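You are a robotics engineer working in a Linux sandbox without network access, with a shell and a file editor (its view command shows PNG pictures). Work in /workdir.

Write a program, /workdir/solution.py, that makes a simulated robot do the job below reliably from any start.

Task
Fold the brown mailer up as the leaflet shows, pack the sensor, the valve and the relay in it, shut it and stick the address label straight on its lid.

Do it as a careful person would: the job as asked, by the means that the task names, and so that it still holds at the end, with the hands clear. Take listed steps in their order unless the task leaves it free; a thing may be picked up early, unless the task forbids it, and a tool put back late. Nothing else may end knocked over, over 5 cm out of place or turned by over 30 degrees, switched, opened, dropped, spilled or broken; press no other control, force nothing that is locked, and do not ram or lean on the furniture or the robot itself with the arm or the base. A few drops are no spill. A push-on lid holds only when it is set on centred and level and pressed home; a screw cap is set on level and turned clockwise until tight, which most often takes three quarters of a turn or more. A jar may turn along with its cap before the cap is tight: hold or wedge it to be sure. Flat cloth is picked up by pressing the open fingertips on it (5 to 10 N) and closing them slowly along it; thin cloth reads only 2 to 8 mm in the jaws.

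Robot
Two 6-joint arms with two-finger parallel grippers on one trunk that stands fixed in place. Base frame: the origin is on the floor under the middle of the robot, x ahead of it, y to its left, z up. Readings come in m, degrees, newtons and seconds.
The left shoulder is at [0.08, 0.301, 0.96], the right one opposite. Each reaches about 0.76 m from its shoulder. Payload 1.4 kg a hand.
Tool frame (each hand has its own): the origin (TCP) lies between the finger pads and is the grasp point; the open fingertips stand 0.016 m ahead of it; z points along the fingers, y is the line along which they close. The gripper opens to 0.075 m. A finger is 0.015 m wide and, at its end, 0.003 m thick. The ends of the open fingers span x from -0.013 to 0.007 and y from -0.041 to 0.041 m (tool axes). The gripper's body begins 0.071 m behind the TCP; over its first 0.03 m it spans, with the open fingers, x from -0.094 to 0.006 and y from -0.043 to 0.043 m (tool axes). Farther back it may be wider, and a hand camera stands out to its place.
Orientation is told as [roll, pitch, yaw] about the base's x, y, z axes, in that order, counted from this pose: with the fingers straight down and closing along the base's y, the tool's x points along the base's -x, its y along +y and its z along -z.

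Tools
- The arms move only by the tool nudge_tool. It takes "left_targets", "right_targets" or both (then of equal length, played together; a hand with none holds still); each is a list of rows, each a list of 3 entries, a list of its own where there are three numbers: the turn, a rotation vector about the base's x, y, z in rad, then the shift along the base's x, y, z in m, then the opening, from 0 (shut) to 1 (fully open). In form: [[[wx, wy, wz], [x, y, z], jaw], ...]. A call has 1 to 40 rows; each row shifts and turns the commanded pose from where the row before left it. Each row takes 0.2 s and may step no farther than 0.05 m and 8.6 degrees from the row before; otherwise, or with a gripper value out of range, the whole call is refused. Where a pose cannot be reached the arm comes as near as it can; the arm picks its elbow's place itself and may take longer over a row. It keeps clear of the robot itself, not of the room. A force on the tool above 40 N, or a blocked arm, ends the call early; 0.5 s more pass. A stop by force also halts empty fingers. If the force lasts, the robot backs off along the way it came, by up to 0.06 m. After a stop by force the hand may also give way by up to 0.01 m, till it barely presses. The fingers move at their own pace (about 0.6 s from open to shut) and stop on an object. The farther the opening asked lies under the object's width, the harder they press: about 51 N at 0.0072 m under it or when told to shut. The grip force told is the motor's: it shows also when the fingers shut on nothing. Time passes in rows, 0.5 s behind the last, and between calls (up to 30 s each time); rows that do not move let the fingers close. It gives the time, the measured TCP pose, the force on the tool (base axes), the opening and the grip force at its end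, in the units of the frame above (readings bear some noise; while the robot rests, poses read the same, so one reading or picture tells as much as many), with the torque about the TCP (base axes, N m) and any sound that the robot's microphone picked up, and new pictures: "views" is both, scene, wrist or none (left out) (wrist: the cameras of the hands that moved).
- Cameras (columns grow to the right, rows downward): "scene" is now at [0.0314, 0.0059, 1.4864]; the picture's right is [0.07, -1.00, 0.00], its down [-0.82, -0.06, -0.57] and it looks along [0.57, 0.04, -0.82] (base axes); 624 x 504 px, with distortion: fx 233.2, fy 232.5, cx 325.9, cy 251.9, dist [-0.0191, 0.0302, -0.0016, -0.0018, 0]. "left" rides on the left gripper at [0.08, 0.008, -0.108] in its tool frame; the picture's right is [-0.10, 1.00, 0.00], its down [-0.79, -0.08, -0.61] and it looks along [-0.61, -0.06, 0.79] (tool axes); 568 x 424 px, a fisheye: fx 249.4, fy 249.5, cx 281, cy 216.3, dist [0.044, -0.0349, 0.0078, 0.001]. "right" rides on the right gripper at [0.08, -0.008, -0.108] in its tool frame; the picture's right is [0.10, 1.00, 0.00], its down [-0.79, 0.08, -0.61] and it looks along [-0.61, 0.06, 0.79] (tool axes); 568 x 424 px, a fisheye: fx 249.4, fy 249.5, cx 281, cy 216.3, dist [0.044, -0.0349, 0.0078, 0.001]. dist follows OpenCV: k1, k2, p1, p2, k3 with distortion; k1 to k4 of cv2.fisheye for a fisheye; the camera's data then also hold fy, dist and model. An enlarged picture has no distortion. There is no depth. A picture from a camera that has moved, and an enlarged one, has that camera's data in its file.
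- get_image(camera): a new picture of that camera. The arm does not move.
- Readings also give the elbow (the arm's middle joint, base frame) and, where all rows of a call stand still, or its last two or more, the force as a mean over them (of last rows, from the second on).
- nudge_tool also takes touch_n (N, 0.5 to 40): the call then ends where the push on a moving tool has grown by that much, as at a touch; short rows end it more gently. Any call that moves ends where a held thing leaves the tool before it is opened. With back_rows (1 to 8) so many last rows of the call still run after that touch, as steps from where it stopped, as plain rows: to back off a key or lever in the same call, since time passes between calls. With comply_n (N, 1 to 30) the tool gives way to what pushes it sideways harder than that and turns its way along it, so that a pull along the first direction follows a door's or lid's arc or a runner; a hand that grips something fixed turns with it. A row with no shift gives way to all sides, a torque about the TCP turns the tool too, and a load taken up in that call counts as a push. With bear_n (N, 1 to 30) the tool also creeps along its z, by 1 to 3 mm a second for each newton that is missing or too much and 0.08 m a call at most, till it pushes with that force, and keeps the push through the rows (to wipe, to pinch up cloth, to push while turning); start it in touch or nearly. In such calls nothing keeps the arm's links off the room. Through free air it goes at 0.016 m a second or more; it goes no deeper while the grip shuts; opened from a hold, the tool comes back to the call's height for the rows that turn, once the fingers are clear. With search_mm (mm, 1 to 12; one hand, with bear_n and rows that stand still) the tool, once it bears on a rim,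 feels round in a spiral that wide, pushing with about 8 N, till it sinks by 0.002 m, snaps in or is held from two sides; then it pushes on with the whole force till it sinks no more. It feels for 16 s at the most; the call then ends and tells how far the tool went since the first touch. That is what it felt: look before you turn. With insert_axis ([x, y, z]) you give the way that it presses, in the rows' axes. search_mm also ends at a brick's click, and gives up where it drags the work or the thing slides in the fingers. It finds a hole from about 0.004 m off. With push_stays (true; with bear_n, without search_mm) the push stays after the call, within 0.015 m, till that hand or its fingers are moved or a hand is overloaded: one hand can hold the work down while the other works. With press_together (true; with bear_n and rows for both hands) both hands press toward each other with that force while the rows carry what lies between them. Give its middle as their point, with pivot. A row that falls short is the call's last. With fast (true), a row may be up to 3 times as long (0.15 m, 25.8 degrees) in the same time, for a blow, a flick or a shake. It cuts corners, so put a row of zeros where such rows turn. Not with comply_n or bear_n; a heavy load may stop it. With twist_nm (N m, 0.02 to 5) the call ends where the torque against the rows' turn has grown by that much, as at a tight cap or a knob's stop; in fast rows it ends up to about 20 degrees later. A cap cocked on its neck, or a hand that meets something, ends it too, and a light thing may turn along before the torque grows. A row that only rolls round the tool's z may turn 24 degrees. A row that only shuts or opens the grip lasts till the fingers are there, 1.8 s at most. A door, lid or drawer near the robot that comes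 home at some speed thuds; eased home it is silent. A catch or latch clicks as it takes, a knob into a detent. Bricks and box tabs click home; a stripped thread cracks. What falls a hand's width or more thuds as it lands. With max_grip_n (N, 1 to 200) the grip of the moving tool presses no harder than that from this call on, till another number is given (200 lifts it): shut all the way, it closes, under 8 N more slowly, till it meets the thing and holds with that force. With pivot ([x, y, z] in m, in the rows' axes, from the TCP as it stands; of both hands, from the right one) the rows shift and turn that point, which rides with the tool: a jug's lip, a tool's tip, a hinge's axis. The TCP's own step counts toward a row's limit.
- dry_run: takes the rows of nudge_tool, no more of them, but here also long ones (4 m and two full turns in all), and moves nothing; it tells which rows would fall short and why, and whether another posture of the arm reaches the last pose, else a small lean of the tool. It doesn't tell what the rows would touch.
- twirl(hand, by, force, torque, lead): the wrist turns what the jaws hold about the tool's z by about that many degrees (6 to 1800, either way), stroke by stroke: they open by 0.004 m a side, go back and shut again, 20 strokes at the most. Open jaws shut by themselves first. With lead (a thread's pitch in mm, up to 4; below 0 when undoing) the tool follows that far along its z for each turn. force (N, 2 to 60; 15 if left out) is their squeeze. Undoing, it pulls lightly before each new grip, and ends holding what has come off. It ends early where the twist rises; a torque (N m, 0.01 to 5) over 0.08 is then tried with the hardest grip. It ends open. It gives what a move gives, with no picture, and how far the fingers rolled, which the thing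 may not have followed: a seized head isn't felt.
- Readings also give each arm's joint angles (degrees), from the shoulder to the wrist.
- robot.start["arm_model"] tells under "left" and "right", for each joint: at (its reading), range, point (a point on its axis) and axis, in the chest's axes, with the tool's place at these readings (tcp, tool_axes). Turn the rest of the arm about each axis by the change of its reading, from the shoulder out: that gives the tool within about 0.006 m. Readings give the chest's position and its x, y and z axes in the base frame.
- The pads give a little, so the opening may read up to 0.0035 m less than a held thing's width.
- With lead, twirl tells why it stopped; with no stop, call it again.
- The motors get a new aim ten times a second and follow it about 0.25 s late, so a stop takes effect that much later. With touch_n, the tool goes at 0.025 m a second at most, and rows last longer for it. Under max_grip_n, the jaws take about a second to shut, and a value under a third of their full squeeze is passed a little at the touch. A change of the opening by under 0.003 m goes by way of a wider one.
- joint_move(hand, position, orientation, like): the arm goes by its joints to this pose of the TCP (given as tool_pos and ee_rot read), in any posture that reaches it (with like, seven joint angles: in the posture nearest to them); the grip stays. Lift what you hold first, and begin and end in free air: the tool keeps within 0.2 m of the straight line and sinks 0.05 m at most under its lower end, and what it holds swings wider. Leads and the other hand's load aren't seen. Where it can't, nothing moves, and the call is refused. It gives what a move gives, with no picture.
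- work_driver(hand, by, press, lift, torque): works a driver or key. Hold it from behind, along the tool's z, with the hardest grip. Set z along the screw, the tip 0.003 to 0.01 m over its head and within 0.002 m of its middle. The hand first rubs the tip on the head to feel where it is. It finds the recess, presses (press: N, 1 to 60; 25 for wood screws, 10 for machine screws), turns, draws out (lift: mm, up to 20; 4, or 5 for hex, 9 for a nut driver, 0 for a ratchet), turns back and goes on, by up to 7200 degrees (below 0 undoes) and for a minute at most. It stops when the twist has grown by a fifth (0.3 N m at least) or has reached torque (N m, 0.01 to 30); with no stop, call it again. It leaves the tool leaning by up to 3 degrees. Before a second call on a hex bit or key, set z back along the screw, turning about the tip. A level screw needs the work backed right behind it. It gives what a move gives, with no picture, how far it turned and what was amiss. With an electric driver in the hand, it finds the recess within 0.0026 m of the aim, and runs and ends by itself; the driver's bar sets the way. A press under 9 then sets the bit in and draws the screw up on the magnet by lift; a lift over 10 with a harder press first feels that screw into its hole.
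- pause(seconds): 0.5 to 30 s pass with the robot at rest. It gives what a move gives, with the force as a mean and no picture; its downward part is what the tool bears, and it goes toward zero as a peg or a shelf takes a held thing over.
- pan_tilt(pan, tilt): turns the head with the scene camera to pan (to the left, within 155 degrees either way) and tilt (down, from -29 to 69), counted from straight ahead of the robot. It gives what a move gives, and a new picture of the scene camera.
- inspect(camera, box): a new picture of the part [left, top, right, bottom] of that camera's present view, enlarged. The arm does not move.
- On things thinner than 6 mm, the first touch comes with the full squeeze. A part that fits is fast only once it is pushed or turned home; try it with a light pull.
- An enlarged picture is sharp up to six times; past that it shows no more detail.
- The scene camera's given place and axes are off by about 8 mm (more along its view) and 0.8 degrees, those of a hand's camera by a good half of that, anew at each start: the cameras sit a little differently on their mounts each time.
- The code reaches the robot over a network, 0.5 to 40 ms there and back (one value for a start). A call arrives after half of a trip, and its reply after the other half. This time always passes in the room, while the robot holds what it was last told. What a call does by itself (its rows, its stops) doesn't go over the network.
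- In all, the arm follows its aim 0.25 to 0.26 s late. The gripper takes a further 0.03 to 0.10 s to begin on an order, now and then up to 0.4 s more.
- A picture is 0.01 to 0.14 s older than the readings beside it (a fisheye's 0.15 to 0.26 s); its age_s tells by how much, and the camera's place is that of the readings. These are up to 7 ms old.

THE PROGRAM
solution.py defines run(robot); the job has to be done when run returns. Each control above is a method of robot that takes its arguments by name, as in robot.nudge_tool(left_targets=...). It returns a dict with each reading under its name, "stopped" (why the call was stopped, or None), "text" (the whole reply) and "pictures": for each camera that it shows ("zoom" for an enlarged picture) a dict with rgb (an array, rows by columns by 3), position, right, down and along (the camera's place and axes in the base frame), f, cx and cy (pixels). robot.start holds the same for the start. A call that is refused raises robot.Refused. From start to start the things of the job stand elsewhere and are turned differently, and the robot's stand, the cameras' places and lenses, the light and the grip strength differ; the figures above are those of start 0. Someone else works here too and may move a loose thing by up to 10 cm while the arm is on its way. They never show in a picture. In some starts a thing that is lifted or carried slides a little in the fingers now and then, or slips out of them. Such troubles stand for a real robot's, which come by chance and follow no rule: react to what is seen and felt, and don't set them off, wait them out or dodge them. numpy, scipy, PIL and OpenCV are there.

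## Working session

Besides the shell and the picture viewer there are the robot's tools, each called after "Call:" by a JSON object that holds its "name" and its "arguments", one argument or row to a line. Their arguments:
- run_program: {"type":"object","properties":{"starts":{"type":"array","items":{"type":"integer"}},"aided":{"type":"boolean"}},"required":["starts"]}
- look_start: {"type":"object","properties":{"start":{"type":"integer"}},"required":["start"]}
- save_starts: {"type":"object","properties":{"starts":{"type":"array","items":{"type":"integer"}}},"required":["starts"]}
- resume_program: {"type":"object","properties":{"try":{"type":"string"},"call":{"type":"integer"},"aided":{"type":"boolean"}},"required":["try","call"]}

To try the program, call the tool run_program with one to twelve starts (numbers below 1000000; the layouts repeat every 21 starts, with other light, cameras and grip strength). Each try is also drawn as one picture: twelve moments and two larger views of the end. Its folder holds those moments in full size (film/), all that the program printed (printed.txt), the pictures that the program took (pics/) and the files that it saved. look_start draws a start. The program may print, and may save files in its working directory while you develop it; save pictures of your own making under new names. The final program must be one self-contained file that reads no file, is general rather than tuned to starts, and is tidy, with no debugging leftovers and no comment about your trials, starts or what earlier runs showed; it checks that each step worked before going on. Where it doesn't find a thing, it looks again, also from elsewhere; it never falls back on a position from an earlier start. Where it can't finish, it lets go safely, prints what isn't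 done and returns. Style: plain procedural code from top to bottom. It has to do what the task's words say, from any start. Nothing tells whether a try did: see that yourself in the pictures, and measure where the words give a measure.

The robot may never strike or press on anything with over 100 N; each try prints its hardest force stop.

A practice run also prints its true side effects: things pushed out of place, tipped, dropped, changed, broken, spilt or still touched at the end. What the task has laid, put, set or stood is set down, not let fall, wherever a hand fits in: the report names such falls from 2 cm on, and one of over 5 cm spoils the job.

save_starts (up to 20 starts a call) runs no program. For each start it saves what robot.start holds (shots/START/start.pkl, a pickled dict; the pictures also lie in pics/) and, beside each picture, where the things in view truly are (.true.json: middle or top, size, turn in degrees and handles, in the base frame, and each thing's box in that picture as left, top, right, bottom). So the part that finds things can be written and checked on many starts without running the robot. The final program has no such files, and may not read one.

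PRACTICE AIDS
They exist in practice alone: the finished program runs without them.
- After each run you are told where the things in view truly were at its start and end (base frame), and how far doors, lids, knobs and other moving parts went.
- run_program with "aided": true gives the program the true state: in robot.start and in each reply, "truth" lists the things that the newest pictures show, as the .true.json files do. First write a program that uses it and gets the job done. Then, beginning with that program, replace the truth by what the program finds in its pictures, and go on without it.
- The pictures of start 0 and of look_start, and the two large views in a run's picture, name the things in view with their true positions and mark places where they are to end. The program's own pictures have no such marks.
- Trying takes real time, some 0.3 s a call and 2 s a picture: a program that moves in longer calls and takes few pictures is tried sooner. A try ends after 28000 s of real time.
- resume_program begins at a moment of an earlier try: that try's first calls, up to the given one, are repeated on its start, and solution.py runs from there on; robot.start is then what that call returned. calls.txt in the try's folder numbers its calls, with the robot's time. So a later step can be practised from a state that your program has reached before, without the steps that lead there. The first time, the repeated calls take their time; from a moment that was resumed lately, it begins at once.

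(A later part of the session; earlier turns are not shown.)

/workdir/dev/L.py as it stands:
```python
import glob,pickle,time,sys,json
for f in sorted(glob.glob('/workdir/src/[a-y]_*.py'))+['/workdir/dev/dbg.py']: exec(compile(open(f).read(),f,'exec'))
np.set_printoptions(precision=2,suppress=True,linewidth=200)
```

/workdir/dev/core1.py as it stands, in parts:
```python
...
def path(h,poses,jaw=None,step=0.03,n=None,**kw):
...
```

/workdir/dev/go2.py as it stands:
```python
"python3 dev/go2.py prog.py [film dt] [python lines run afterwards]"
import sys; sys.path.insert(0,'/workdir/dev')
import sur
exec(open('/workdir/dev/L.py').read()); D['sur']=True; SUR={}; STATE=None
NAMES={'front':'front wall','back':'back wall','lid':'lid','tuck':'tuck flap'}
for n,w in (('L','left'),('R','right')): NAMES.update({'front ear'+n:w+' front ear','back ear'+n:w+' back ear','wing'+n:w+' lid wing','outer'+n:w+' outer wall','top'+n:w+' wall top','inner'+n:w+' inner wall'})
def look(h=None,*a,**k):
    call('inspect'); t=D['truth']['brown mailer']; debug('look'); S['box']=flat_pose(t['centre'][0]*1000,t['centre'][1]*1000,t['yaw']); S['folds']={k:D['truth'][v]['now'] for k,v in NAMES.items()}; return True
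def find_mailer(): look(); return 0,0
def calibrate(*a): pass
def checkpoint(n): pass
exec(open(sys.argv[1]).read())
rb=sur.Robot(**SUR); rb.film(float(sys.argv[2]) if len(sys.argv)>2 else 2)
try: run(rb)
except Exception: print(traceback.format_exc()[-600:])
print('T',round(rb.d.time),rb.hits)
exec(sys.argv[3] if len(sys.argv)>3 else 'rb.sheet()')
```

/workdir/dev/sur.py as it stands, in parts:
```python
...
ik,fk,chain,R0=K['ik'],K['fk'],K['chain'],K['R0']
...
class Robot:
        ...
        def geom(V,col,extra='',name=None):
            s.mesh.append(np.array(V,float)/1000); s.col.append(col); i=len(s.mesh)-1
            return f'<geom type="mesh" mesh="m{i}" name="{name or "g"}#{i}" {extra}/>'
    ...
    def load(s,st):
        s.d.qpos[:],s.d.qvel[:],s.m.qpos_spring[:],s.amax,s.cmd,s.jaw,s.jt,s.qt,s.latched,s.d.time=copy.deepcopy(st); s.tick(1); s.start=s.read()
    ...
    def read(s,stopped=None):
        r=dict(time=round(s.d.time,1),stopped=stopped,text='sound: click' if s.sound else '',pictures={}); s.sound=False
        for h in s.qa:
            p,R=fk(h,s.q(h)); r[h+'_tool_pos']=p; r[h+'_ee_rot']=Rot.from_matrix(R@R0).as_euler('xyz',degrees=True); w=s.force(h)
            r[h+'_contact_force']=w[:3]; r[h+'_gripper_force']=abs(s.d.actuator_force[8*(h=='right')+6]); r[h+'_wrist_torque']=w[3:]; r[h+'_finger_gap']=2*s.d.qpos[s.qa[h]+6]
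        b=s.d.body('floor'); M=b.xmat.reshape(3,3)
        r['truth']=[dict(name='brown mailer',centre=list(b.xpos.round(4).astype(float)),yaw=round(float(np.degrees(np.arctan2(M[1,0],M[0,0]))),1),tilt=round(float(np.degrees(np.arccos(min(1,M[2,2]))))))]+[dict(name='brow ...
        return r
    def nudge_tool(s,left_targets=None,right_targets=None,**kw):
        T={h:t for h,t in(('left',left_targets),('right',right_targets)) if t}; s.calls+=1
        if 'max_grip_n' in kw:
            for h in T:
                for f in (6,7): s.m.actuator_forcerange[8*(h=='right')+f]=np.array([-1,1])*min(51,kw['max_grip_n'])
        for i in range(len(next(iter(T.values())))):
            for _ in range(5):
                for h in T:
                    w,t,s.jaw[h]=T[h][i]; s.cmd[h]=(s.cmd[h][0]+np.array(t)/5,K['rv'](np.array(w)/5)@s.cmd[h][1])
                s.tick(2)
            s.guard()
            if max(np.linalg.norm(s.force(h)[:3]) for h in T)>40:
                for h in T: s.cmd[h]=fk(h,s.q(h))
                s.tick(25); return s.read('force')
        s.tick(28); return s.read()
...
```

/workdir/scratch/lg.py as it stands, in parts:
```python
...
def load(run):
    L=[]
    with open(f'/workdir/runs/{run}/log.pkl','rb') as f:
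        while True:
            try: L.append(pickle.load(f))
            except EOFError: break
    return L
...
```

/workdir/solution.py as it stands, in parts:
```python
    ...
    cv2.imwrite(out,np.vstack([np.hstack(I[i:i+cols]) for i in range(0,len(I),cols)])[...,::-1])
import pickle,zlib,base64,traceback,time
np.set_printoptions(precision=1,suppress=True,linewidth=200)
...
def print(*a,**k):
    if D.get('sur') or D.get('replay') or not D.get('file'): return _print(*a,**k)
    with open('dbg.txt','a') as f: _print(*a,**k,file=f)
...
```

```bash
cd /workdir; sed -n 31,60p dev/sur.py | cut -c1-260; sed -n 137,158p dev/sur.py | cut -c1-260; cat dev/fl2.sh; diff <(cat scratch/src_labelok/f_fold.py) src/f_fold.py | cut -c1-200
```

```text
FSEC=[sec(16,-6,6,0,2.5),sec(-8,-27,6.5,0.5,7),sec(-24,-43,7,2,15),sec(-46,-72,7,3.5,29),sec(-62,-96,7,4,29)]
class Refused(Exception): pass
class Robot:
    Refused=Refused
    def __init__(s,pose=(0.37,0,-90),k=0.0075,mu_t=0.47,mu_f=1.0,mu_c=0.35,offs=None,angles={},q0=None,dens=0.5,parts=(),imp=100):
        s.mesh=[]; s.col=[]
        def geom(V,col,extra='',name=None):
            s.mesh.append(np.array(V,float)/1000); s.col.append(col); i=len(s.mesh)-1
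            return f'<geom type="mesh" mesh="m{i}" name="{name or "g"}#{i}" {extra}/>'
        def arm(h):
            g=K['SIGN'][h]; ct='contype="%d" conaffinity="%d" priority="2" friction="%g 0.005 0.0001" condim="4"'%((2,5,mu_f) if g>0 else (4,3,mu_f))
            J=lambda i,ax:f'<joint name="{h}{i}" axis="{fmt(ax)}" damping="{KD[i]}" frictionloss="{FR[i]}" armature="{0.03 if i<3 else 0.004}" solreffriction="0.004 1" solimpfriction="0.99 0.999 0.001"/>'
            Bd=lambda p,m:f'<body pos="{fmt(np.array(p)/1000)}" gravcomp="1">'+f'<inertial pos="0 0 0" mass="{m}" diaginertia="0.002 0.002 0.002"/>'
            dk,wh=(70,70,80),(225,225,235)
            x=Bd((60,300*g,960),0.3)+J(0,(0,0,-g))+Bd((20,0,0),0.8)+J(1,(0,1,0))+geom(cyl((0,0,0),(0,0,264),38),wh,ct,h+' upper')
            x+=Bd((0,0,264),1.0)+J(2,(0,1,0))+geom(cyl((40,0,55),(245,0,60),32),wh,ct,h+' forearm')
            x+=Bd((245,0,60),0.5)+J(3,(0,1,0))+geom(cyl((0,-35,0),(0,35,0),32),dk,ct,h+' j4')+geom(cyl((JM[0],0,-74),(JM[1],0,-74),32),dk,ct,h+' j5')+geom(cyl((10,0,0),(JM[0]+15,0,-60),26),dk,ct,h+' j45')
            x+=Bd((0,0,-74),0.35)+J(4,(g,0,0))+Bd((0,0,0),0.4)+J(5,(0,0,g))
            x+=f'<body name="{h}tcp" pos="{fmt(R0@[0.044,0,0.1663])}" quat="{quat(R0)}" gravcomp="1"><inertial pos="-0.04 0 -0.1" mass="0.4" diaginertia="0.001 0.001 0.001"/>'
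            x+=geom(cyl((-44,0,-84),(-44,0,-192),31),dk,ct,h+' wrist')+geom(box(-96,7,-45,45,-84,-62),dk,ct,h+' palm')+geom(box(-94,-72,-17,17,-110,-84),dk,ct,h+' palm2')
            x+=geom(cyl((75,0,-120),(102,0,-120),14,6),(60,60,160),ct,h+' cam')+geom(box(0,80,-5,5,-126,-118),(60,60,160),ct,h+' post')
            for f in(1,-1):
                x+=f'<body gravcomp="1"><inertial pos="0 0 -0.03" mass="0.06" diaginertia="1e-4 1e-4 1e-4"/><joint name="{h}f{f}" type="slide" axis="0 {f} 0" damping="60" armature="0.5" range="0 0.0375"/>'
                for a,b in zip(FSEC,FSEC[1:]): x+=geom(np.array(a+b)*[1,f,1],(50,50,55) if f>0 else (100,60,60),ct,h+(' tip' if a is FSEC[0] else ' finger'))
                x+='</body>'
            return x+'</body>'*7
        def pan(name):
            n,par,o,ax,w,polys=next(p for p in PAN if p[0]==name)
            x=f'<body name="{n}" pos="{pose[0]} {pose[1]} 0.7415" euler="0 0 {np.radians(pose[2])}"><freejoint/>' if par is None else f'<body name="{n}"><joint name="{n}" pos="{o[0]/1000} {o[1]/1000} 0" axis="{ax[0]} {ax[1]} 0" stiffness="{k*w}" damping="{k*w*
            for pl in polys: x+=geom([(a,b,z) for a,b in pl for z in(-1.5,1.5)],(190,150,100),f'density="{dens/0.003}" contype="1" conaffinity="15" friction="{mu_c}"',n)
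    def guard(s):
        if not hasattr(s,'d2'): s.d2=mujoco.MjData(s.m); s.gg={h:[g for g in range(s.m.ngeom) if s.m.geom_contype[g]==c and s.m.geom(g).name.split('#')[0].split()[-1] not in('tip','finger')] for h,c in(('left',2),('right',4))}
        d=s.d2; m=s.m
        for h in s.qa:
            q=ik(h,*s.cmd[h]); d.qpos[s.qa[h]:s.qa[h]+6]=np.radians(q-s.off); p,R=fk(h,s.q(h))
            o=max(np.linalg.norm(p-s.cmd[h][0])/0.11,np.degrees(Rot.from_matrix(R@s.cmd[h][1].T).magnitude())/22)
            if o>1 and np.linalg.norm(s.d.qvel[m.joint(h+'0').dofadr[0]:][:6])<0.3: s.warn('BLOCK '+h,o)
            mg=min((q-K['LO']).min(),(K['HI']-q).min())
            if mg<2: s.warn('LIMIT %s q%d'%(h,np.argmin(np.minimum(q-K['LO'],K['HI']-q))+1),2-mg)
        for a in s.gg['left']:
            for b in s.gg['right']:
                if np.linalg.norm(d.geom_xpos[a]-d.geom_xpos[b])<m.geom_rbound[a]+m.geom_rbound[b]+0.02:
                    x=mujoco.mj_geomDistance(m,d,a,b,0.03,None)
                    if x<0.008 and x!=0: s.warn('GUARD '+m.geom(a).name.split('#')[0]+'/'+m.geom(b).name.split('#')[0],8-1000*x)
        for h in s.qa:
            for g in s.gg[h]:
                P=s.hull[m.geom_dataid[g]].points@d.geom_xmat[g].reshape(3,3).T+d.geom_xpos[g]; k=(abs(P[:,1])<0.2)&(P[:,2]<1.0)
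                if k.any() and P[k,0].min()<s.bodyx: s.warn('BODY '+m.geom(g).name.split('#')[0],1000*(s.bodyx-P[k,0].min()))
    bodyx=0.16
    def warn(s,k,v):
        if v>s.hits.get(k,(0,))[0]: s.hits[k]=(round(float(v),1),round(s.d.time))
#!/bin/bash
sed -E 's/[LR](outer|walltop|inner|frontear|backear)=(7[6-9]|8.|9.|10[0-3]) //g' | grep -v -e '^left_' -e '^right_' -e '^chest' -e '^head' -e '^time' -e 'joints allow' | cut -c1-${1:-330}
18,38c18,20
< def slide(goal):
<     """Drags the blank toward a pose with the shut fingers of both hands, turning it by 60 degrees at the most."""
<     start = S['box'] @ shift(0, 35, 0)
<     path = (goal @ shift(0, 35, 0) - start)[:3, 3]
<     spin = np.clip(wrap(heading(goal) - heading(start)), -60, 60)
< 
<     def pressing(h, t, down, drag=0):
<         s = SIDE[h]
<         places = [start[:3, 3] + u * path + at(turn(Z, (u - 0.5) * spin), [0, 100 * s, CARD + 1]) for u in (t, t + 0.01)]
<         radial = (places[0] - [60, 300 * s, 0]) * [1, 1, 0]
<         fingers = unit(radial) * np.clip((np.linalg.norm(radial) - 380) / 250, 0, 0.7) - Z
<         return aim(places[0], fingers, at(turn(Z, (t - 0.5) * spin), Y), frame=np.eye(4), jaw=0,
<                    force=down * (drag * unit(places[1] - places[0]) - Z))
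< 
<     travel(**{h: [shifted(pressing(h, 0, 0), 90 * Z, jaw=0), shifted(pressing(h, 0, 0), 20 * Z)] for h in SIDE})
<     move(step=8, **{h: [pressing(h, 0, 0), pressing(h, 0, 7)] for h in SIDE})
<     move(step=15, rest=1, **{h: [pressing(h, t, 7, 0.55) for t in np.linspace(0, 1, 6)] for h in SIDE})
<     lift(left=0, right=0)
<     S['box'] = shift(path) @ start @ turn(Z, spin) @ shift(0, -35, 0)
<     park()
<     look(moved=25, half=330)
---
> def stretch(h, x, y):
>     """How far the fingers have to slant ahead, as a tangent, for the hand to reach down to a place on the mailer."""
>     return np.clip((np.linalg.norm(at(S['box'], [x, y, 0])[:2] - [60, 300 * SIDE[h]]) - 490) / 170, 0, 0.6)
55c37
<                [5 * slant.any(), sign * jaw / 2, 16], turning * normal - push * along, jaw=jaw)
---
>                [min(5, 30 * np.linalg.norm(slant)), sign * jaw / 2, 16], turning * normal - push * along, jaw=jaw)
128,129c110,111
<     ear = crease(h, (-90 * s, 85), -s * X, -X, 54, 2.6, 0 * Y)
<     hold = set_down(h, on_flap(ear, 0, -6), pin(OTHER[h], 40 * s, 85, 10, 0.3))
---
>     ear = crease(h, (-90 * s, 85), -s * X, -X, 54, 2.6, 0.7 * stretch(h, -50 * s, 85) * Y)
>     hold = set_down(h, on_flap(ear, 0, -6), pin(OTHER[h], 40 * s, 85, 10, max(0.3, stretch(OTHER[h], 35 * s, 90))))
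146c128
<     grasp, hold = aim([-90, 85, 25], -Z, -X), pin('right', 35, -73, 12)
---
>     grasp, hold = aim([-90, 85, 25], stretch('left', -75, 95) * Y - Z, -X), pin('right', 35, -73, 12)
230c212
<         lean = np.interp(angle, [40, 90], [50, 30])
---
>         lean, jaw = np.interp(angle, [40, 90], [50, 30]), np.interp(angle, [45, 85], [OPEN, 45])
232c214
<                    [0, s * OPEN / 2, -8], force * (normal - 0.25 * along), jaw=OPEN)
---
>                    [0, s * jaw / 2, -8], force * (normal - 0.25 * along), jaw=jaw)
234c216
<     beside = shifted(under(14, 0), -40 * s * X, jaw=OPEN)
---
>     beside = shifted(under(14, 0), -34 * s * X, jaw=OPEN)
292c274
<     beside = shifted(rolling(h, 28, 0), -35 * SIDE[h] * X, jaw=0)
---
>     beside = shifted(rolling(h, 28, 0), -25 * SIDE[h] * X, jaw=0)
```

```bash
cd /workdir; time O="(395,0,'left')" python3 dev/go2.py dev/t31.py 5 pass 2>&1 | grep '>>\|^T \|Error\|GUARD' | cut -c1-300
```

```text
>> crease_back_ear['left'] 30 []
>> start_front_crease[] 44 ['left back ear / left finger']
>> crease_front[] 77 []
>> crease_back_ear['right'] 109 []
>> crease_front_ear['left'] 129 ['front wall / right finger']
>> crease_front_ear['right'] 151 ['front wall / left finger']
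>> crease_side['left'] 173 ['left finger / left inner wall']
>> raise_back['right'] 220 ['right back ear / right finger']
>> roll_side['left'] 241 ['left finger / left outer wall']
>> press_side['left'] 257 []
>> crease_side['right'] 279 ['right finger / right inner wall']
>> roll_side['right'] 300 ['right finger / right outer wall', 'GUARD left j5/right j5']
>> press_side['right'] 316 []
T 320 {'left back ear / left finger': (7.4, 40), 'front wall / right finger': (9.7, 163), 'front wall / left finger': (10.5, 291), 'left finger / left inner wall': (16.4, 236), 'right back ear / right finger': (9.9, 238), 'left finger / left outer wall': (14.4, 234), 'right finger / right inner wall
real	0m45.725s
user	0m45.619s
sys	0m0.085s
```

```bash
cd /workdir; ls dev | tr '\n' ' '; grep -l replay dev/*.py; tail -3 runs/058_start0/calls.txt | cut -c1-400; ls runs/058_start0/pics | head -3; grep -l dry_run dev/*.py | tr '\n' ' '
```

```text
L.py body.py cal1.py cal2.py core0.py core1.py core2.py dbg.py e1.py e10.py e11.py e12.py e13.py e14.py e15.py e16.py e17.py e18.py e19.py e2.py e20.py e21.py e22.py e23.py e24.py e25.py e26.py e27.py e28.py e29.py e3.py e30.py e32.py e4.py e5.py e6.py e7.py e8.py e9.py fit1.py fl2.sh flt.sh go.py go2.py guard.py handview.py kin.py lay.py mk.sh mont.py o.py rect.py replay.py sur.py t1.py t2.py t29.py t3.py t31.py tops.py dev/dbg.py
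dev/replay.py
53 94.0 s nudge_tool
54 94.9 s nudge_tool
55 95.6 s nudge_tool
000_left.json
000_left.png
000_right.json
dev/e12.py dev/e9.py 
```

```bash
cd /workdir; for n in 1 8 9; do echo "== $n"; grep -v '^  File\|^    \|Traceback\|\] part ' runs/058_start$n/dbg.txt | dev/fl2.sh 200 | grep 'CHECK\|click\|!\|Failed' | cut -c1-200; done
```

```text
== 1
CHECKPOINT survey call 33 t 52.0
CHECKPOINT place_blank call 45 t 79.6
CHECKPOINT first_ear call 65 t 115.5
CHECKPOINT front_wall call 87 t 173.3
CHECKPOINT ears call 129 t 260.8
CHECKPOINT first_flap call 142 t 288.6
  ! 178 ['stopped in row 4 (left hand): the held thing left the tool; the commanded pose is now the measured one']
  ! 186 ['the left forearm leant on something, up to 5 N']
  ! 187 ['the left forearm leant on something, up to 6 N']
  ! 188 ['the left forearm leant on something, up to 13 N', 'stops so far: 1', 'stopped in row 12 (left hand): the arm was blocked (forearm on something outside); the commanded pose is now the measure
<run_path>.Failed: a move ended short: stopped in row 12 (left hand): the arm was blocked (forearm on something outside); the commanded pose is now the measured one
== 8
CHECKPOINT survey call 33 t 52.0
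CHECKPOINT place_blank call 75 t 123.5
CHECKPOINT first_ear call 95 t 159.6
CHECKPOINT front_wall call 115 t 215.6
CHECKPOINT ears call 157 t 302.0
CHECKPOINT first_flap call 171 t 331.3
  ! 205 ['stopped in row 2 (left hand): the held thing left the tool; the commanded pose is now the measured one']
[216] click False | Linner=63 Lwalltop=48 Louter=51 front=86 back=35 box[-4. -1.  2.] y0 t0
CHECKPOINT first_side call 218 t 414.8
  ! 238 ['stopped in row 3 (right hand): the held thing left the tool; the commanded pose is now the measured one']
[250] click False | Rinner=63 Rwalltop=38 Router=51 front=86 back=34 Linner=63 box[-8. -6.  1.] y1 t0
CHECKPOINT second_side call 252 t 485.2
CHECKPOINT packing call 313 t 579.7
CHECKPOINT wings call 352 t 660.9
CHECKPOINT lid call 387 t 720.3
CHECKPOINT label call 431 t 815.3
== 9
CHECKPOINT survey call 33 t 52.9
CHECKPOINT place_blank call 80 t 136.7
CHECKPOINT first_ear call 100 t 172.7
CHECKPOINT front_wall call 122 t 230.9
CHECKPOINT ears call 162 t 318.1
CHECKPOINT first_flap call 177 t 347.8
  ! 210 ['stopped in row 3 (left hand): the held thing left the tool; the commanded pose is now the measured one']
  ! 220 ['heard: click, click']
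[221] click True | lid=-1 front=86 back=84 box[-4. -8.  1.] y0 t0
CHECKPOINT first_side call 223 t 431.9
  ! 243 ['stopped in row 3 (right hand): the held thing left the tool; the commanded pose is now the measured one']
  ! 254 ['heard: click, click']
[255] click True | lid=-2 front=91 back=84 box[-3. -8.  1.] y0 t0
CHECKPOINT second_side call 257 t 502.6
  ! 304 ['stops so far: 1, the hardest at 46 N', 'stopped in row 14 (left hand): the force on the tool passed its limit at 46 N (the readings are from after the stop); the commanded pose is now the me
<run_path>.Failed: a move ended short: stopped in row 14 (left hand): the force on the tool passed its limit at 46 N (the readings are from after the stop); the commanded pose is now the measured one
```

```bash
cd /workdir; cat dev/replay.py dev/guard.py | cut -c1-220; for n in 1 8 9; do echo "== $n"; awk '/CHECKPOINT ears/,/CHECKPOINT second_side/' runs/058_start$n/dbg.txt | grep -v '^  File\|^    \|Traceback\|\] part ' | sed -E 's/ -?0\. +-?0\. +-?0\. +-?0\. +-?0\. +-?0\. / /' | cut -c1-190 | head -32; done
```

```text
"python3 dev/replay.py runfolder prog.py : feeds the logged replies to the current library"
exec(open('/workdir/dev/L.py').read()); import os
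def readlog(d):
    f=open(f'/workdir/runs/{d}/log.pkl','rb'); L=[]
    while True:
        try: n,r=pickle.load(f)
        except EOFError: return L
        for p in r['pictures'].values(): p['rgb']=cv2.imdecode(p['rgb'],1)
        L.append((n,r))
class Replay:
    def __init__(s,d): s.L=readlog(d); s.i=0; s.start=pickle.load(open('/workdir/shots/%d/start.pkl'%(int(d.split('start')[1])%21),'rb'))
    def __getattr__(s,name):
        def f(**k):
            while s.L[s.i][0]!=name: s.i+=1
            s.i+=1; return s.L[s.i-1][1]
        return f
if __name__=='__main__' and len(sys.argv)>2:
    D['replay']=True; STATE=None; exec(open(sys.argv[2]).read()); rb=Replay(sys.argv[1]); os.makedirs('/workdir/scratch/rp',exist_ok=True); os.chdir('/workdir/scratch/rp'); run(rb)
import sys,re,pickle,collections; sys.path.insert(0,'/workdir/dev')
from sur import *
L=pickle.load(open('runs/020_start1/guard.pkl','rb')); rb=Robot(); m,d=rb.m,rb.d
gl=[g for g in range(m.ngeom) if m.geom_contype[g]==2]; gr=[g for g in range(m.ngeom) if m.geom_contype[g]==4]
def dist(P,Rs,jaw,i):
    for h in P: d.qpos[rb.qa[h]:rb.qa[h]+8]=np.r_[np.radians(ik(h,P[h][i],Rs[h])-rb.off),[jaw[h]*0.0375]*2]
    return sorted((round(1000*mujoco.mj_geomDistance(m,d,a,b,0.15,None)),m.geom(a).name.split('#')[0][5:],m.geom(b).name.split('#')[0][6:]) for a in gl for b in gr)
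S=collections.defaultdict(list); ok=collections.defaultdict(list); why=collections.Counter()
for P,Rs,jaw,t in L:
    f=re.findall(r'row (\d+): ([^;]*);',t)
    for x in f: why[x[1]]+=1
    if f and 'other arm' in f[0][1]:
        i=min(int(x[0]) for x in f)-1
        if i>0: D=dist(P,Rs,jaw,i); S[tuple(sorted(D[0][1:]))].append(D[0][0])
    elif not f: D=dist(P,Rs,jaw,38); ok[tuple(sorted(D[0][1:]))].append(D[0][0])
print(why)
for k in S: print('stop',k,sorted(S[k]))
for k in ok: print('ok',k,sorted(ok[k])[:10])
== 1
CHECKPOINT ears call 129 t 260.8
[132] look left [-0.1 -2.1 -0.   0.5 -0.   3.1 -0.7 -0.8  0.8] 0.98 | front=84 Rfrontear=92 Lfrontear=92 Rbackear=94 Lbackear=89 box[-3. -7.  2.] y1 t0
[136] down | Linner=5 front=90 Lwalltop=6 Rfrontear=92 Louter=11 Lfrontear=92 Lbackear=89 Rbackear=94 box[ -2. -12.   2.] y1 t0
[137] up [ 1.5 -0.1 -0.1] | Linner=10 front=90 Rfrontear=92 Lwalltop=12 Louter=90 Lfrontear=92 Lbackear=89 Rbackear=94 box[ -2. -12.   2.] y1 t0
[138] up | Linner=10 front=90 Rfrontear=92 Lwalltop=12 Louter=90 Lfrontear=92 Lbackear=89 Rbackear=94 box[ -2. -12.   2.] y1 t0
[142] look None [ 0.9 -4.8 -0.2   2.9] 0.92 | Linner=1 Lwalltop=1 Louter=44 Rfrontear=92 Lfrontear=92 Rbackear=94 box[ -2. -12.   2.] y1 t0
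CHECKPOINT first_flap call 142 t 288.6
[149] raised r at [93.4 53.5 40.7] miss [ 3.4 -2.9 -4.9] rot [-1.7  0.5 -0.2] F [-0.3  2.5  5.8] gap 2.0 grip 58
[150] look None [ 1.6 -1.1 -1.2  -0.4] 0.81 | Rbackear=89 Lfrontear=92 front=84 Louter=43 Rfrontear=92 Lbackear=89 back=57 box[-1. -8.  1.] y0 t0
[156] raised r at [94.  37.3 34.1] miss [ 4.  -3.4 -7.5] rot [-2.4 -0.  -0.5] F [-0.2  2.1  5.2] gap 2.1 grip 59
[157] look None [ 2.7  0.3 -1.6  -1.2] 0.72 | Rbackear=89 Lfrontear=92 front=84 Rfrontear=92 Louter=43 Lbackear=89 back=77 box[ 0. -7.  1.] y-1 t0
[163] raised r at [93.1 30.3 33.3] miss [ 3.1 -5.1 -5.5] rot [-2.3 -0.1  0.2] F [-0.   3.1  3.5] gap 1.9 grip 58
[164] look None [ 1.9  0.2 -1.   -4.9] 0.74 | Rbackear=88 Lfrontear=92 Rfrontear=92 front=84 Louter=42 Lbackear=89 back=82 box[-1. -6.  1.] y-0 t0
[168] look None [ 0.4  0.1 -0.1  -0.7] 0.66 | Rbackear=89 Rfrontear=92 back=85 front=84 Lbackear=89 box[-3. -8.  3.] y1 t1
[170] up [ 5.4 -8.9 -4.1] | Rbackear=89 Linner=5 Lwalltop=6 Rfrontear=92 Louter=90 Lbackear=90 Lfrontear=92 box[-3. -9.  3.] y2 t2
[171] up | Rbackear=89 Linner=5 Lwalltop=6 Rfrontear=92 Louter=90 Lbackear=90 Lfrontear=92 box[-3. -9.  3.] y2 t2
[172] level [ -2.4 -12.2 -13.3] | Lwalltop=90 Rbackear=89 Linner=19 Louter=90 Lbackear=94 Lfrontear=93 Rfrontear=93 box[ -4. -10.   3.] y2 t1
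[173] level | Lwalltop=90 Rbackear=89 Linner=19 Louter=90 Lbackear=94 Lfrontear=93 Rfrontear=93 box[ -4. -10.   3.] y2 t1
[174] down [-1.9 -6.2 -3.7] 30.4 | Linner=66 Louter=89 Rbackear=89 Lbackear=90 Lwalltop=91 Lfrontear=90 Rfrontear=92 back=84 box[-3. -9.  3.] y2 t1
[175] down | Linner=66 Louter=89 Rbackear=89 Lbackear=90 Lwalltop=91 Lfrontear=90 Rfrontear=92 back=84 box[-3. -9.  3.] y2 t1
[176] 270 [ 2.  -0.7  4.1] 13.4 | Linner=104 Louter=90 Rbackear=88 Lbackear=90 Lwalltop=70 Lfrontear=90 Rfrontear=92 box[-1. -8.  2.] y-0 t1
[177] 270 | Linner=104 Louter=90 Rbackear=88 Lbackear=90 Lwalltop=70 Lfrontear=90 Rfrontear=92 box[-1. -8.  2.] y-0 t1
  ! 178 ['stopped in row 4 (left hand): the held thing left the tool; the commanded pose is now the measured one']
[179] squeezed l at [-87.7  12.2  13.8] miss [-3.7 -9.8 -9.2] rot [-1.9  0.3 -0.1] F [ 3.   3.1 10.3] gap 8.6 grip 56
[183] look None [-1.9 -0.2 -0.9   -2.6] 0.82 | Rfrontear=92 Lwalltop=77 Lfrontear=90 Rbackear=88 box[-4. -8.  1.] y-0 t0
  ! 186 ['the left forearm leant on something, up to 5 N']
  ! 187 ['the left forearm leant on something, up to 6 N']
  ! 188 ['the left forearm leant on something, up to 13 N', 'stops so far: 1', 'stopped in row 12 (left hand): the arm was blocked (forearm on something outside); the commanded pose is now t
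<run_path>.Failed: a move ended short: stopped in row 12 (left hand): the arm was blocked (forearm on something outside); the commanded pose is now the measured one

== 8
CHECKPOINT ears call 157 t 302.0
[160] look left [ 2.9 -1.5  0.5  0.4  0.7  1.7 -0.4 -0.9  0.4] 1.0 | Rfrontear=92 front=86 Lfrontear=92 Rbackear=95 box[-2.  0.  2.] y0 t0
[165] down | Linner=5 Lwalltop=6 Rfrontear=92 front=90 Louter=12 Lfrontear=92 Lbackear=90 Rbackear=94 box[-6. -3.  2.] y1 t0
[166] up [ 2.1  0.6 -0.8] | Linner=12 Rfrontear=92 front=90 Lwalltop=14 Louter=90 Lfrontear=92 Lbackear=90 Rbackear=94 box[-6. -2.  2.] y1 t0
[167] up | Linner=12 Rfrontear=92 front=90 Lwalltop=14 Louter=90 Lfrontear=92 Lbackear=90 Rbackear=94 box[-6. -2.  2.] y1 t0
[171] look None [-3.1 -2.6  0.4    3.3] 0.9 | Linner=1 Lwalltop=1 Louter=44 Lfrontear=92 Rfrontear=92 Lbackear=90 box[-6. -3.  2.] y1 t0
CHECKPOINT first_flap call 171 t 331.3
[176] raised r at [88.6 55.5 44.2] miss [-1.4 -1.  -1.4] rot [-1.   1.1  0.3] F [-0.7  1.2  6.7] gap 2.1 grip 58
[177] look None [ 1.2 -0.1  -0.  -0.7] 0.86 | Rbackear=90 front=86 Lfrontear=92 Rfrontear=92 Louter=44 Lbackear=90 back=57 box[-3.  0.  1.] y0 t0
[183] raised r at [91.3 37.7 36.9] miss [ 1.3 -3.  -4.8] rot [-2.1  1.1  0.4] F [-0.3  1.4  5.5] gap 2.0 grip 58
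[184] look None [ 1.8 -0.4 -1.1  -2.2] 0.74 | Rbackear=88 Lfrontear=92 front=86 Rfrontear=92 Louter=44 Lbackear=90 back=76 box[-1. -1.  1.] y-1 t0
[190] raised r at [91.6 30.9 32.1] miss [ 1.6 -4.5 -6.7] rot [-2.3  0.7 -0.6] F [0.5 1.7 5.8] gap 2.1 grip 58
[191] look None [ 2.7  0.2 -1.2  -4.5] 0.76 | Rbackear=89 Lfrontear=91 front=86 Rfrontear=92 Lbackear=90 Louter=43 back=82 box[-1. -0.  1.] y-1 t0
[195] look None [ 0.5 -0.1 -0.1  -0.8] 0.66 | Rbackear=89 Rfrontear=92 back=85 front=86 Lbackear=90 box[-4. -1.  2.] y-0 t1
[197] up [ 4.9 -8.4 -4.4] | Rbackear=89 Linner=4 Lwalltop=5 Rfrontear=92 Louter=90 Lbackear=90 Lfrontear=91 box[-4. -1.  3.] y1 t1
[198] up | Rbackear=89 Linner=4 Lwalltop=5 Rfrontear=92 Louter=90 Lbackear=90 Lfrontear=91 box[-4. -1.  3.] y1 t1
[199] level [ -5.8 -13.5 -15. ] | Lwalltop=95 Rbackear=89 Linner=13 Louter=90 Lbackear=91 Lfrontear=92 Rfrontear=92 box[-4. -2.  3.] y1 t1
[200] level | Lwalltop=95 Rbackear=89 Linner=13 Louter=90 Lbackear=91 Lfrontear=92 Rfrontear=92 box[-4. -2.  3.] y1 t1
[201] down [-3.9 -5.4 -2.6] 30.8 | Linner=58 Rbackear=89 Louter=90 Lbackear=90 Lwalltop=96 Lfrontear=91 Rfrontear=92 back=85 box[-4. -1.  3.] y1 t1
[202] down | Linner=58 Rbackear=89 Louter=90 Lbackear=90 Lwalltop=96 Lfrontear=91 Rfrontear=92 back=85 box[-4. -1.  3.] y1 t1
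[203] 270 [1.8 0.1 6. ] 14.200000000000001 | Linner=102 Louter=90 Rbackear=89 Lbackear=91 Lwalltop=71 Lfrontear=91 Rfrontear=92 box[-2.  2.  3.] y-1 t1
[204] 270 | Linner=102 Louter=90 Rbackear=89 Lbackear=91 Lwalltop=71 Lfrontear=91 Rfrontear=92 box[-2.  2.  3.] y-1 t1
  ! 205 ['stopped in row 2 (left hand): the held thing left the tool; the commanded pose is now the measured one']
[206] squeezed l at [-85.8  20.5  24.1] miss [-1.8 -1.5  1.1] rot [-0.4 -0.  -0.5] F [-0.2 -2.4 18.1] gap 8.7 grip 22
[210] look None [ 0.6  1.2 -1.4  -1.2] 0.42 | Lwalltop=43 Linner=58 Rfrontear=92 Louter=51 Lfrontear=90 Rbackear=89 box[-2.  1.  1.] y-1 t0
[216] click False | Linner=63 Lwalltop=48 Lfrontear=87 Louter=51 Lbackear=95 front=86 back=35 Rfrontear=92 box[-4. -1.  2.] y0 t0
[218] look None [-1.1 -0.4 -0.1    0.5] 0.41 | Lwalltop=48 Linner=63 Rfrontear=92 Louter=51 Lfrontear=87 Rbackear=89 box[-4. -1.  2.] y0 t0
CHECKPOINT first_side call 218 t 414.8
[221] look right [ 0.4 -2.3 -0.2  0.6  0.1 -0.6 -0.5 -0.1 -0.8] 0.82 | front=86 Lfrontear=87 Linner=63 Louter=51 Lwalltop=48 Lbackear=95 Rfrontear=92 box[-3. -1.  2.] y0 t0
[227] down | Rinner=5 front=92 Lfrontear=88 Rwalltop=5 Linner=63 Router=7 Louter=51 Lwalltop=48 Rfrontear=92 Lbackear=95 box[-8. -8.  2.] y1 t0
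[228] up [-3.8  0.4  1. ] | Rinner=8 front=92 Lfrontear=88 Rwalltop=10 Linner=63 Louter=51 Router=90 Lwalltop=48 Rfrontear=92 Rbackear=90 box[-8. -8.  2.] y1 t0
[229] up | Rinner=8 front=92 Lfrontear=88 Rwalltop=10 Linner=63 Louter=51 Router=90 Lwalltop=48 Rfrontear=92 Rbackear=90 box[-8. -8.  2.] y1 t0
== 9
CHECKPOINT ears call 162 t 318.1
[165] look left [ 0.3 -1.8  0.2  0.5  0.1  2.7 -0.7 -0.6  0.6] 0.97 | front=86 Rfrontear=93 Lfrontear=92 Rbackear=94 box[-4. -8.  2.] y0 t0
[171] down | Linner=5 front=91 Lwalltop=6 Rfrontear=93 Louter=11 Lfrontear=92 Lbackear=90 Rbackear=94 box[ -5. -13.   2.] y1 t0
[172] up [ 2.2 -0.4 -0.8] | Linner=12 front=91 Rfrontear=93 Lwalltop=14 Louter=90 Lfrontear=92 Lbackear=90 Rbackear=94 box[ -5. -13.   2.] y1 t0
[173] up | Linner=12 front=91 Rfrontear=93 Lwalltop=14 Louter=90 Lfrontear=92 Lbackear=90 Rbackear=94 box[ -5. -13.   2.] y1 t0
[177] look None [-1.1 -4.9  0.5    3. ] 0.9 | Linner=1 Rfrontear=93 Lwalltop=1 Louter=44 Lfrontear=92 Rbackear=94 box[ -5. -13.   2.] y1 t0
CHECKPOINT first_flap call 177 t 347.8
[182] raised r at [90.  56.3 43.2] miss [ 0.  -0.1 -2.4] rot [-0.8  0.4  0.2] F [1.4 1.1 6.9] gap 2.4 grip 49
[183] look None [ 0.7 -0.2 -0.1   0.5] 0.75 | Rbackear=89 front=86 Lfrontear=92 Rfrontear=93 Louter=44 back=58 Lbackear=90 box[-4. -8.  1.] y1 t0
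[188] raised r at [90.3 36.6 40.3] miss [ 0.3 -3.7 -1.2] rot [-1.4  0.1 -0. ] F [-0.   0.2  7.1] gap 2.4 grip 50
[189] look None [ 0.4  0.5 -0.3  -0.2] 0.78 | Rbackear=90 front=86 Lfrontear=92 Rfrontear=93 Louter=44 Lbackear=90 back=79 box[-3. -7.  1.] y-0 t0
[195] raised r at [90.3 33.2 35.2] miss [ 0.3 -2.2 -3.6] rot [-1.4  0.1 -0.1] F [-0.3  1.7  5.5] gap 2.2 grip 50
[196] look None [ 0.4  0.1 -0.2  -3.3] 0.78 | Rbackear=90 front=86 Lfrontear=92 Rfrontear=93 Lbackear=90 Louter=44 back=83 box[-4. -8.  1.] y0 t0
[200] look None [ 0.2   0.  -0.   0.5] 0.79 | Rbackear=90 Rfrontear=93 back=87 front=86 Lbackear=90 box[-3. -8.  1.] y0 t0
[202] up [ 4.8 -8.  -8.7] | Rbackear=90 Linner=5 Lwalltop=5 Rfrontear=93 Louter=90 Lbackear=90 Lfrontear=92 box[-3. -8.  1.] y0 t0
[203] up | Rbackear=90 Linner=4 Lwalltop=5 Rfrontear=93 Louter=90 Lbackear=90 Lfrontear=92 box[-3. -8.  1.] y0 t0
[204] level [ -2.7 -11.5 -15.3] | Lwalltop=96 Rbackear=91 Linner=14 Louter=90 Lbackear=90 Lfrontear=92 Rfrontear=93 box[ -2. -10.   1.] y1 t0
[205] level | Lwalltop=96 Rbackear=91 Linner=14 Louter=90 Lbackear=90 Lfrontear=92 Rfrontear=93 box[ -2. -10.   1.] y1 t0
[206] down [-0.7 -5.  -2.7] 30.3 | Linner=57 Rbackear=91 Louter=90 Lbackear=90 Lwalltop=98 Lfrontear=90 Rfrontear=92 back=87 box[ -2. -10.   1.] y1 t0
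[207] down | Linner=57 Rbackear=91 Louter=90 Lbackear=90 Lwalltop=98 Lfrontear=90 Rfrontear=92 back=87 box[ -2. -10.   1.] y1 t0
[208] 270 [2.9 0.7 6.2] 13.4 | Linner=103 Louter=90 Rbackear=90 Lbackear=90 Lwalltop=70 Lfrontear=90 Rfrontear=92 box[-1. -8.  1.] y0 t0
[209] 270 | Linner=103 Louter=90 Rbackear=90 Lbackear=90 Lwalltop=70 Lfrontear=90 Rfrontear=92 box[-1. -8.  1.] y0 t0
  ! 210 ['stopped in row 3 (left hand): the held thing left the tool; the commanded pose is now the measured one']
[211] squeezed l at [-85.3  19.8  25.3] miss [-1.3 -2.2  2.3] rot [-0.3  0.1 -0.6] F [ 1.  -3.1 17.3] gap 8.6 grip 50
[215] look None [ 1.9 -0.7 -0.1  -3.5] 0.79 | Rfrontear=92 Rbackear=90 Lwalltop=79 Lfrontear=90 box[-2. -9.  1.] y0 t0
  ! 220 ['heard: click, click']
[221] click True | Lwalltop=87 Lfrontear=90 Louter=90 Linner=93 Lbackear=90 lid=-1 front=86 back=84 box[-4. -8.  1.] y0 t0
[223] look None [-0.1   -0.   0.  -0.3] 0.8 | Rfrontear=92 Rbackear=90 Lwalltop=87 Lfrontear=90 box[-4. -8.  1.] y0 t0
CHECKPOINT first_side call 223 t 431.9
[226] look right [-1.4 -2.6 -0.1  0.6 -0.4  2.8  0.9 -0.5 -1. ] 0.8 | front=86 Lfrontear=90 Lwalltop=87 Linner=93 Louter=90 Lbackear=90 back=84 box[-4. -8.  1.] y0 t0
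[232] down | Rinner=6 front=91 Rwalltop=7 Lfrontear=90 Linner=93 Lwalltop=87 Louter=90 Router=13 Rfrontear=92 Lbackear=90 box[ -2. -15.   2.] y-1 t0
[233] up [-1.  -2.9 -0. ] | Rinner=12 front=91 Lfrontear=90 Rwalltop=14 Linner=93 Lwalltop=87 Louter=90 Router=90 lid=-1 box[ -1. -15.   2.] y-1 t0
```

```bash
cd /workdir; python3 - <<'E'
import cv2,numpy as np,glob
rows=[]
for n,a,b in ((1,168,188),(8,196,213),(9,200,217)):
    F=sorted(glob.glob(f'runs/058_start{n}/o*.jpg')); F=[f for f in F if a<=int(f[-7:-4])<=b][-6:]
    I=[cv2.putText(cv2.resize(cv2.imread(f),(330,260),interpolation=cv2.INTER_AREA),f'{n}:'+f[-7:-4],(3,14),0,0.5,(0,0,255),2) for f in F]; I+=[I[0]*0]*(6-len(I)); rows.append(np.hstack(I))
cv2.imwrite('scratch/m.png',np.vstack(rows))
E
```

```text
(no output)
```

View /workdir/scratch/m.png

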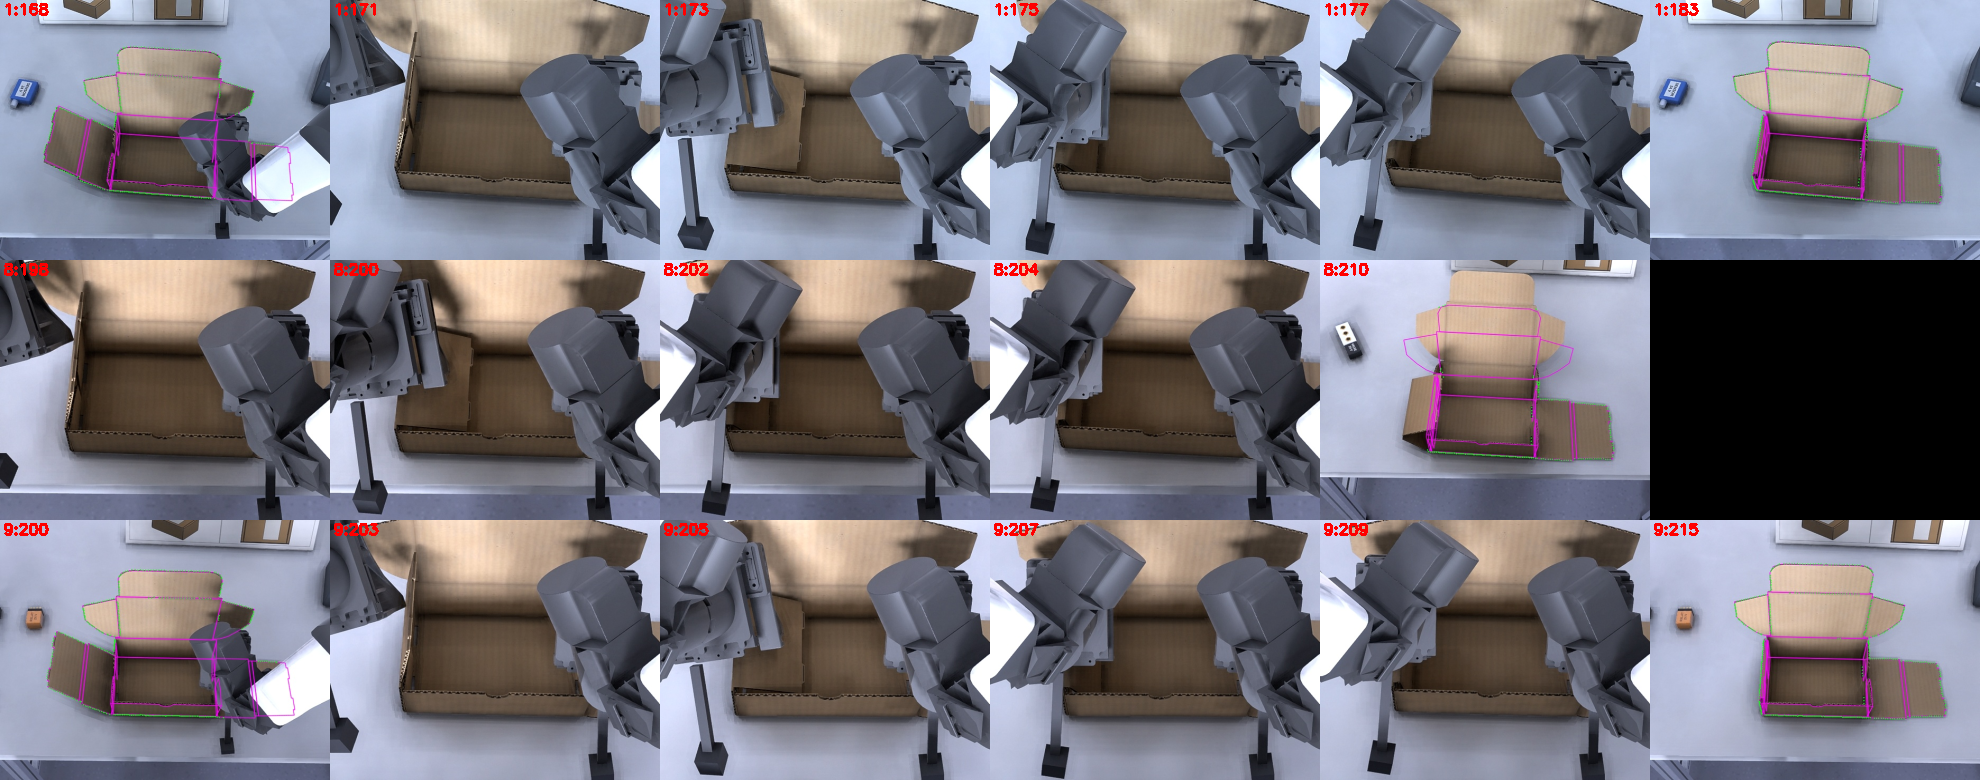

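```bash
cd /workdir; cat > dev/gd.py <<'E'
"python3 dev/gd.py run... : replays a run with its own solution.py, and tells the modelled distance between the commanded arms, step by step"
import sys,os,pickle,cv2,numpy as np; sys.path.insert(0,'/workdir/dev')
import sur,mujoco
rb=sur.Robot(); m,d=rb.m,rb.d
gg={h:[g for g in range(m.ngeom) if m.geom_contype[g]==c and m.geom(g).name.split('#')[0].split()[-1] not in('tip','finger')] for h,c in(('left',2),('right',4))}
def dist(C):
    for h,T in C.items(): d.qpos[rb.qa[h]:rb.qa[h]+6]=np.radians(sur.ik(h,T[:3,3]/1000,T[:3,:3])-rb.off)
    mujoco.mj_kinematics(m,d)
    return sorted((round(1000*mujoco.mj_geomDistance(m,d,a,b,0.1,None)),m.geom(a).name.split('#')[0][5:],m.geom(b).name.split('#')[0][6:]) for a in gg['left'] for b in gg['right'] if np.linalg.norm(d.geom_xpos[a]-d.geom_xpos[b])<m.geom_rbound[a]+m.geom_rbound[b]+0.06) or [(99,'','')]
def replay(run,hook):
    G={}; exec(open(f'/workdir/runs/{run}/solution.py').read(),G); L=[]; f=open(f'/workdir/runs/{run}/log.pkl','rb')
    while True:
        try: n,r=pickle.load(f)
        except EOFError: break
        for p in r['pictures'].values(): p['rgb']=cv2.imdecode(p['rgb'],1)
        L.append((n,r))
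    class R:
        start=pickle.load(open('/workdir/shots/%d/start.pkl'%(int(run.split('start')[1])),'rb')); i=0; Refused=KeyError
        def __getattr__(s,name):
            def f(**k):
                s.i+=1; hook(G,s.i,name,k,L[s.i-1][1]); return L[s.i-1][1]
            return f
    G['D']['replay']=True; G['_print']=lambda *a,**k:0; G['_ov']=lambda *a:np.zeros((2,2,3),'u1'); os.makedirs('/workdir/scratch/rp',exist_ok=True); os.chdir('/workdir/scratch/rp'); G['run'](R()); return G
if __name__=='__main__':
  for run in sys.argv[1:]:
    best={}
    def hook(G,i,name,k,r):
        if name!='nudge_tool': return
        S=G['S']; C={h:S[h]['command'] for h in('left','right')}; fn=[x.name for x in __import__('traceback').extract_stack() if x.filename=='<string>'][2:3]
        for j in range(len(next(v for kk,v in k.items() if kk.endswith('targets')))):
            for h in C:
                if h+'_targets' in k: w,p,_=k[h+'_targets'][j]; C[h]=G['shift'](np.array(p)*1000)@G['turn'](w,np.degrees(np.linalg.norm(w)),C[h][:3,3])@C[h]
            D=[x for x in dist(C) if x[0]!=0][:2]
            if 'other arm' in r['text'] and j<2: print(run,'FAIL call',i,'row',j+1,D)
            if D and D[0][0]<best.get(fn[0],(45,))[0]: best[fn[0]]=(*D[0],i)
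    replay(run,hook); print(run,best)
E
python3 dev/gd.py 058_start0 058_start3 058_start4 058_start5 058_start10 058_start8 058_start9 2>&1 | cut -c1-900
```

```text
058_start0 FAIL call 55 row 1 [(39, 'wrist', 'j5'), (53, 'palm', 'j45')]
058_start0 {'crease_back_ear': (23, 'palm', 'j5', 54)}
058_start3 FAIL call 111 row 1 [(18, 'palm', 'j5'), (38, 'wrist', 'j5')]
058_start3 FAIL call 111 row 2 [(16, 'palm', 'j5'), (37, 'wrist', 'j5')]
058_start3 {'crease_back_ear': (14, 'palm', 'j5', 111)}
058_start4 FAIL call 105 row 1 [(19, 'palm', 'j5'), (41, 'palm', 'j45')]
058_start4 FAIL call 105 row 2 [(18, 'palm', 'j5'), (39, 'palm', 'j45')]
058_start4 {'crease_back_ear': (13, 'palm', 'j5', 105)}
058_start5 FAIL call 85 row 1 [(35, 'wrist', 'j5'), (47, 'palm', 'j45')]
058_start5 FAIL call 85 row 2 [(14, 'palm', 'j5'), (33, 'wrist', 'j5')]
058_start5 {'slide': (43, 'j5', 'j5', 73), 'crease_back_ear': (12, 'palm', 'j5', 85)}
058_start10 FAIL call 100 row 1 [(16, 'palm', 'j5'), (37, 'wrist', 'j5')]
058_start10 {'crease_back_ear': (16, 'palm', 'j5', 100)}
058_start8 {'crease_back_ear': (19, 'j5', 'palm', 128), 'start_front_crease': (44, 'palm', 'j5', 100), 'crease_front_ear': (30, 'palm', 'palm', 134), 'crease_side': (44, 'palm', 'j5', 166), 'raise_back': (28, 'palm', 'j5', 192), 'roll_side': (10, 'j5', 'j5', 242), 'check': (42, 'j5', 'j5', 243), 'turn_wings': (33, 'palm', 'j5', 320), 'lay_label': (35, 'palm', 'palm', 415), 'press_label': (33, 'j4', 'j5', 421)}
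058_start9 {'crease_back_ear': (21, 'palm', 'j5', 93), 'crease_front_ear': (32, 'palm', 'palm', 141), 'raise_back': (27, 'j5', 'j5', 197), 'roll_side': (6, 'j5', 'j5', 247), 'crease_side': (42, 'j5', 'palm', 233), 'check': (40, 'j5', 'j5', 248)}
```

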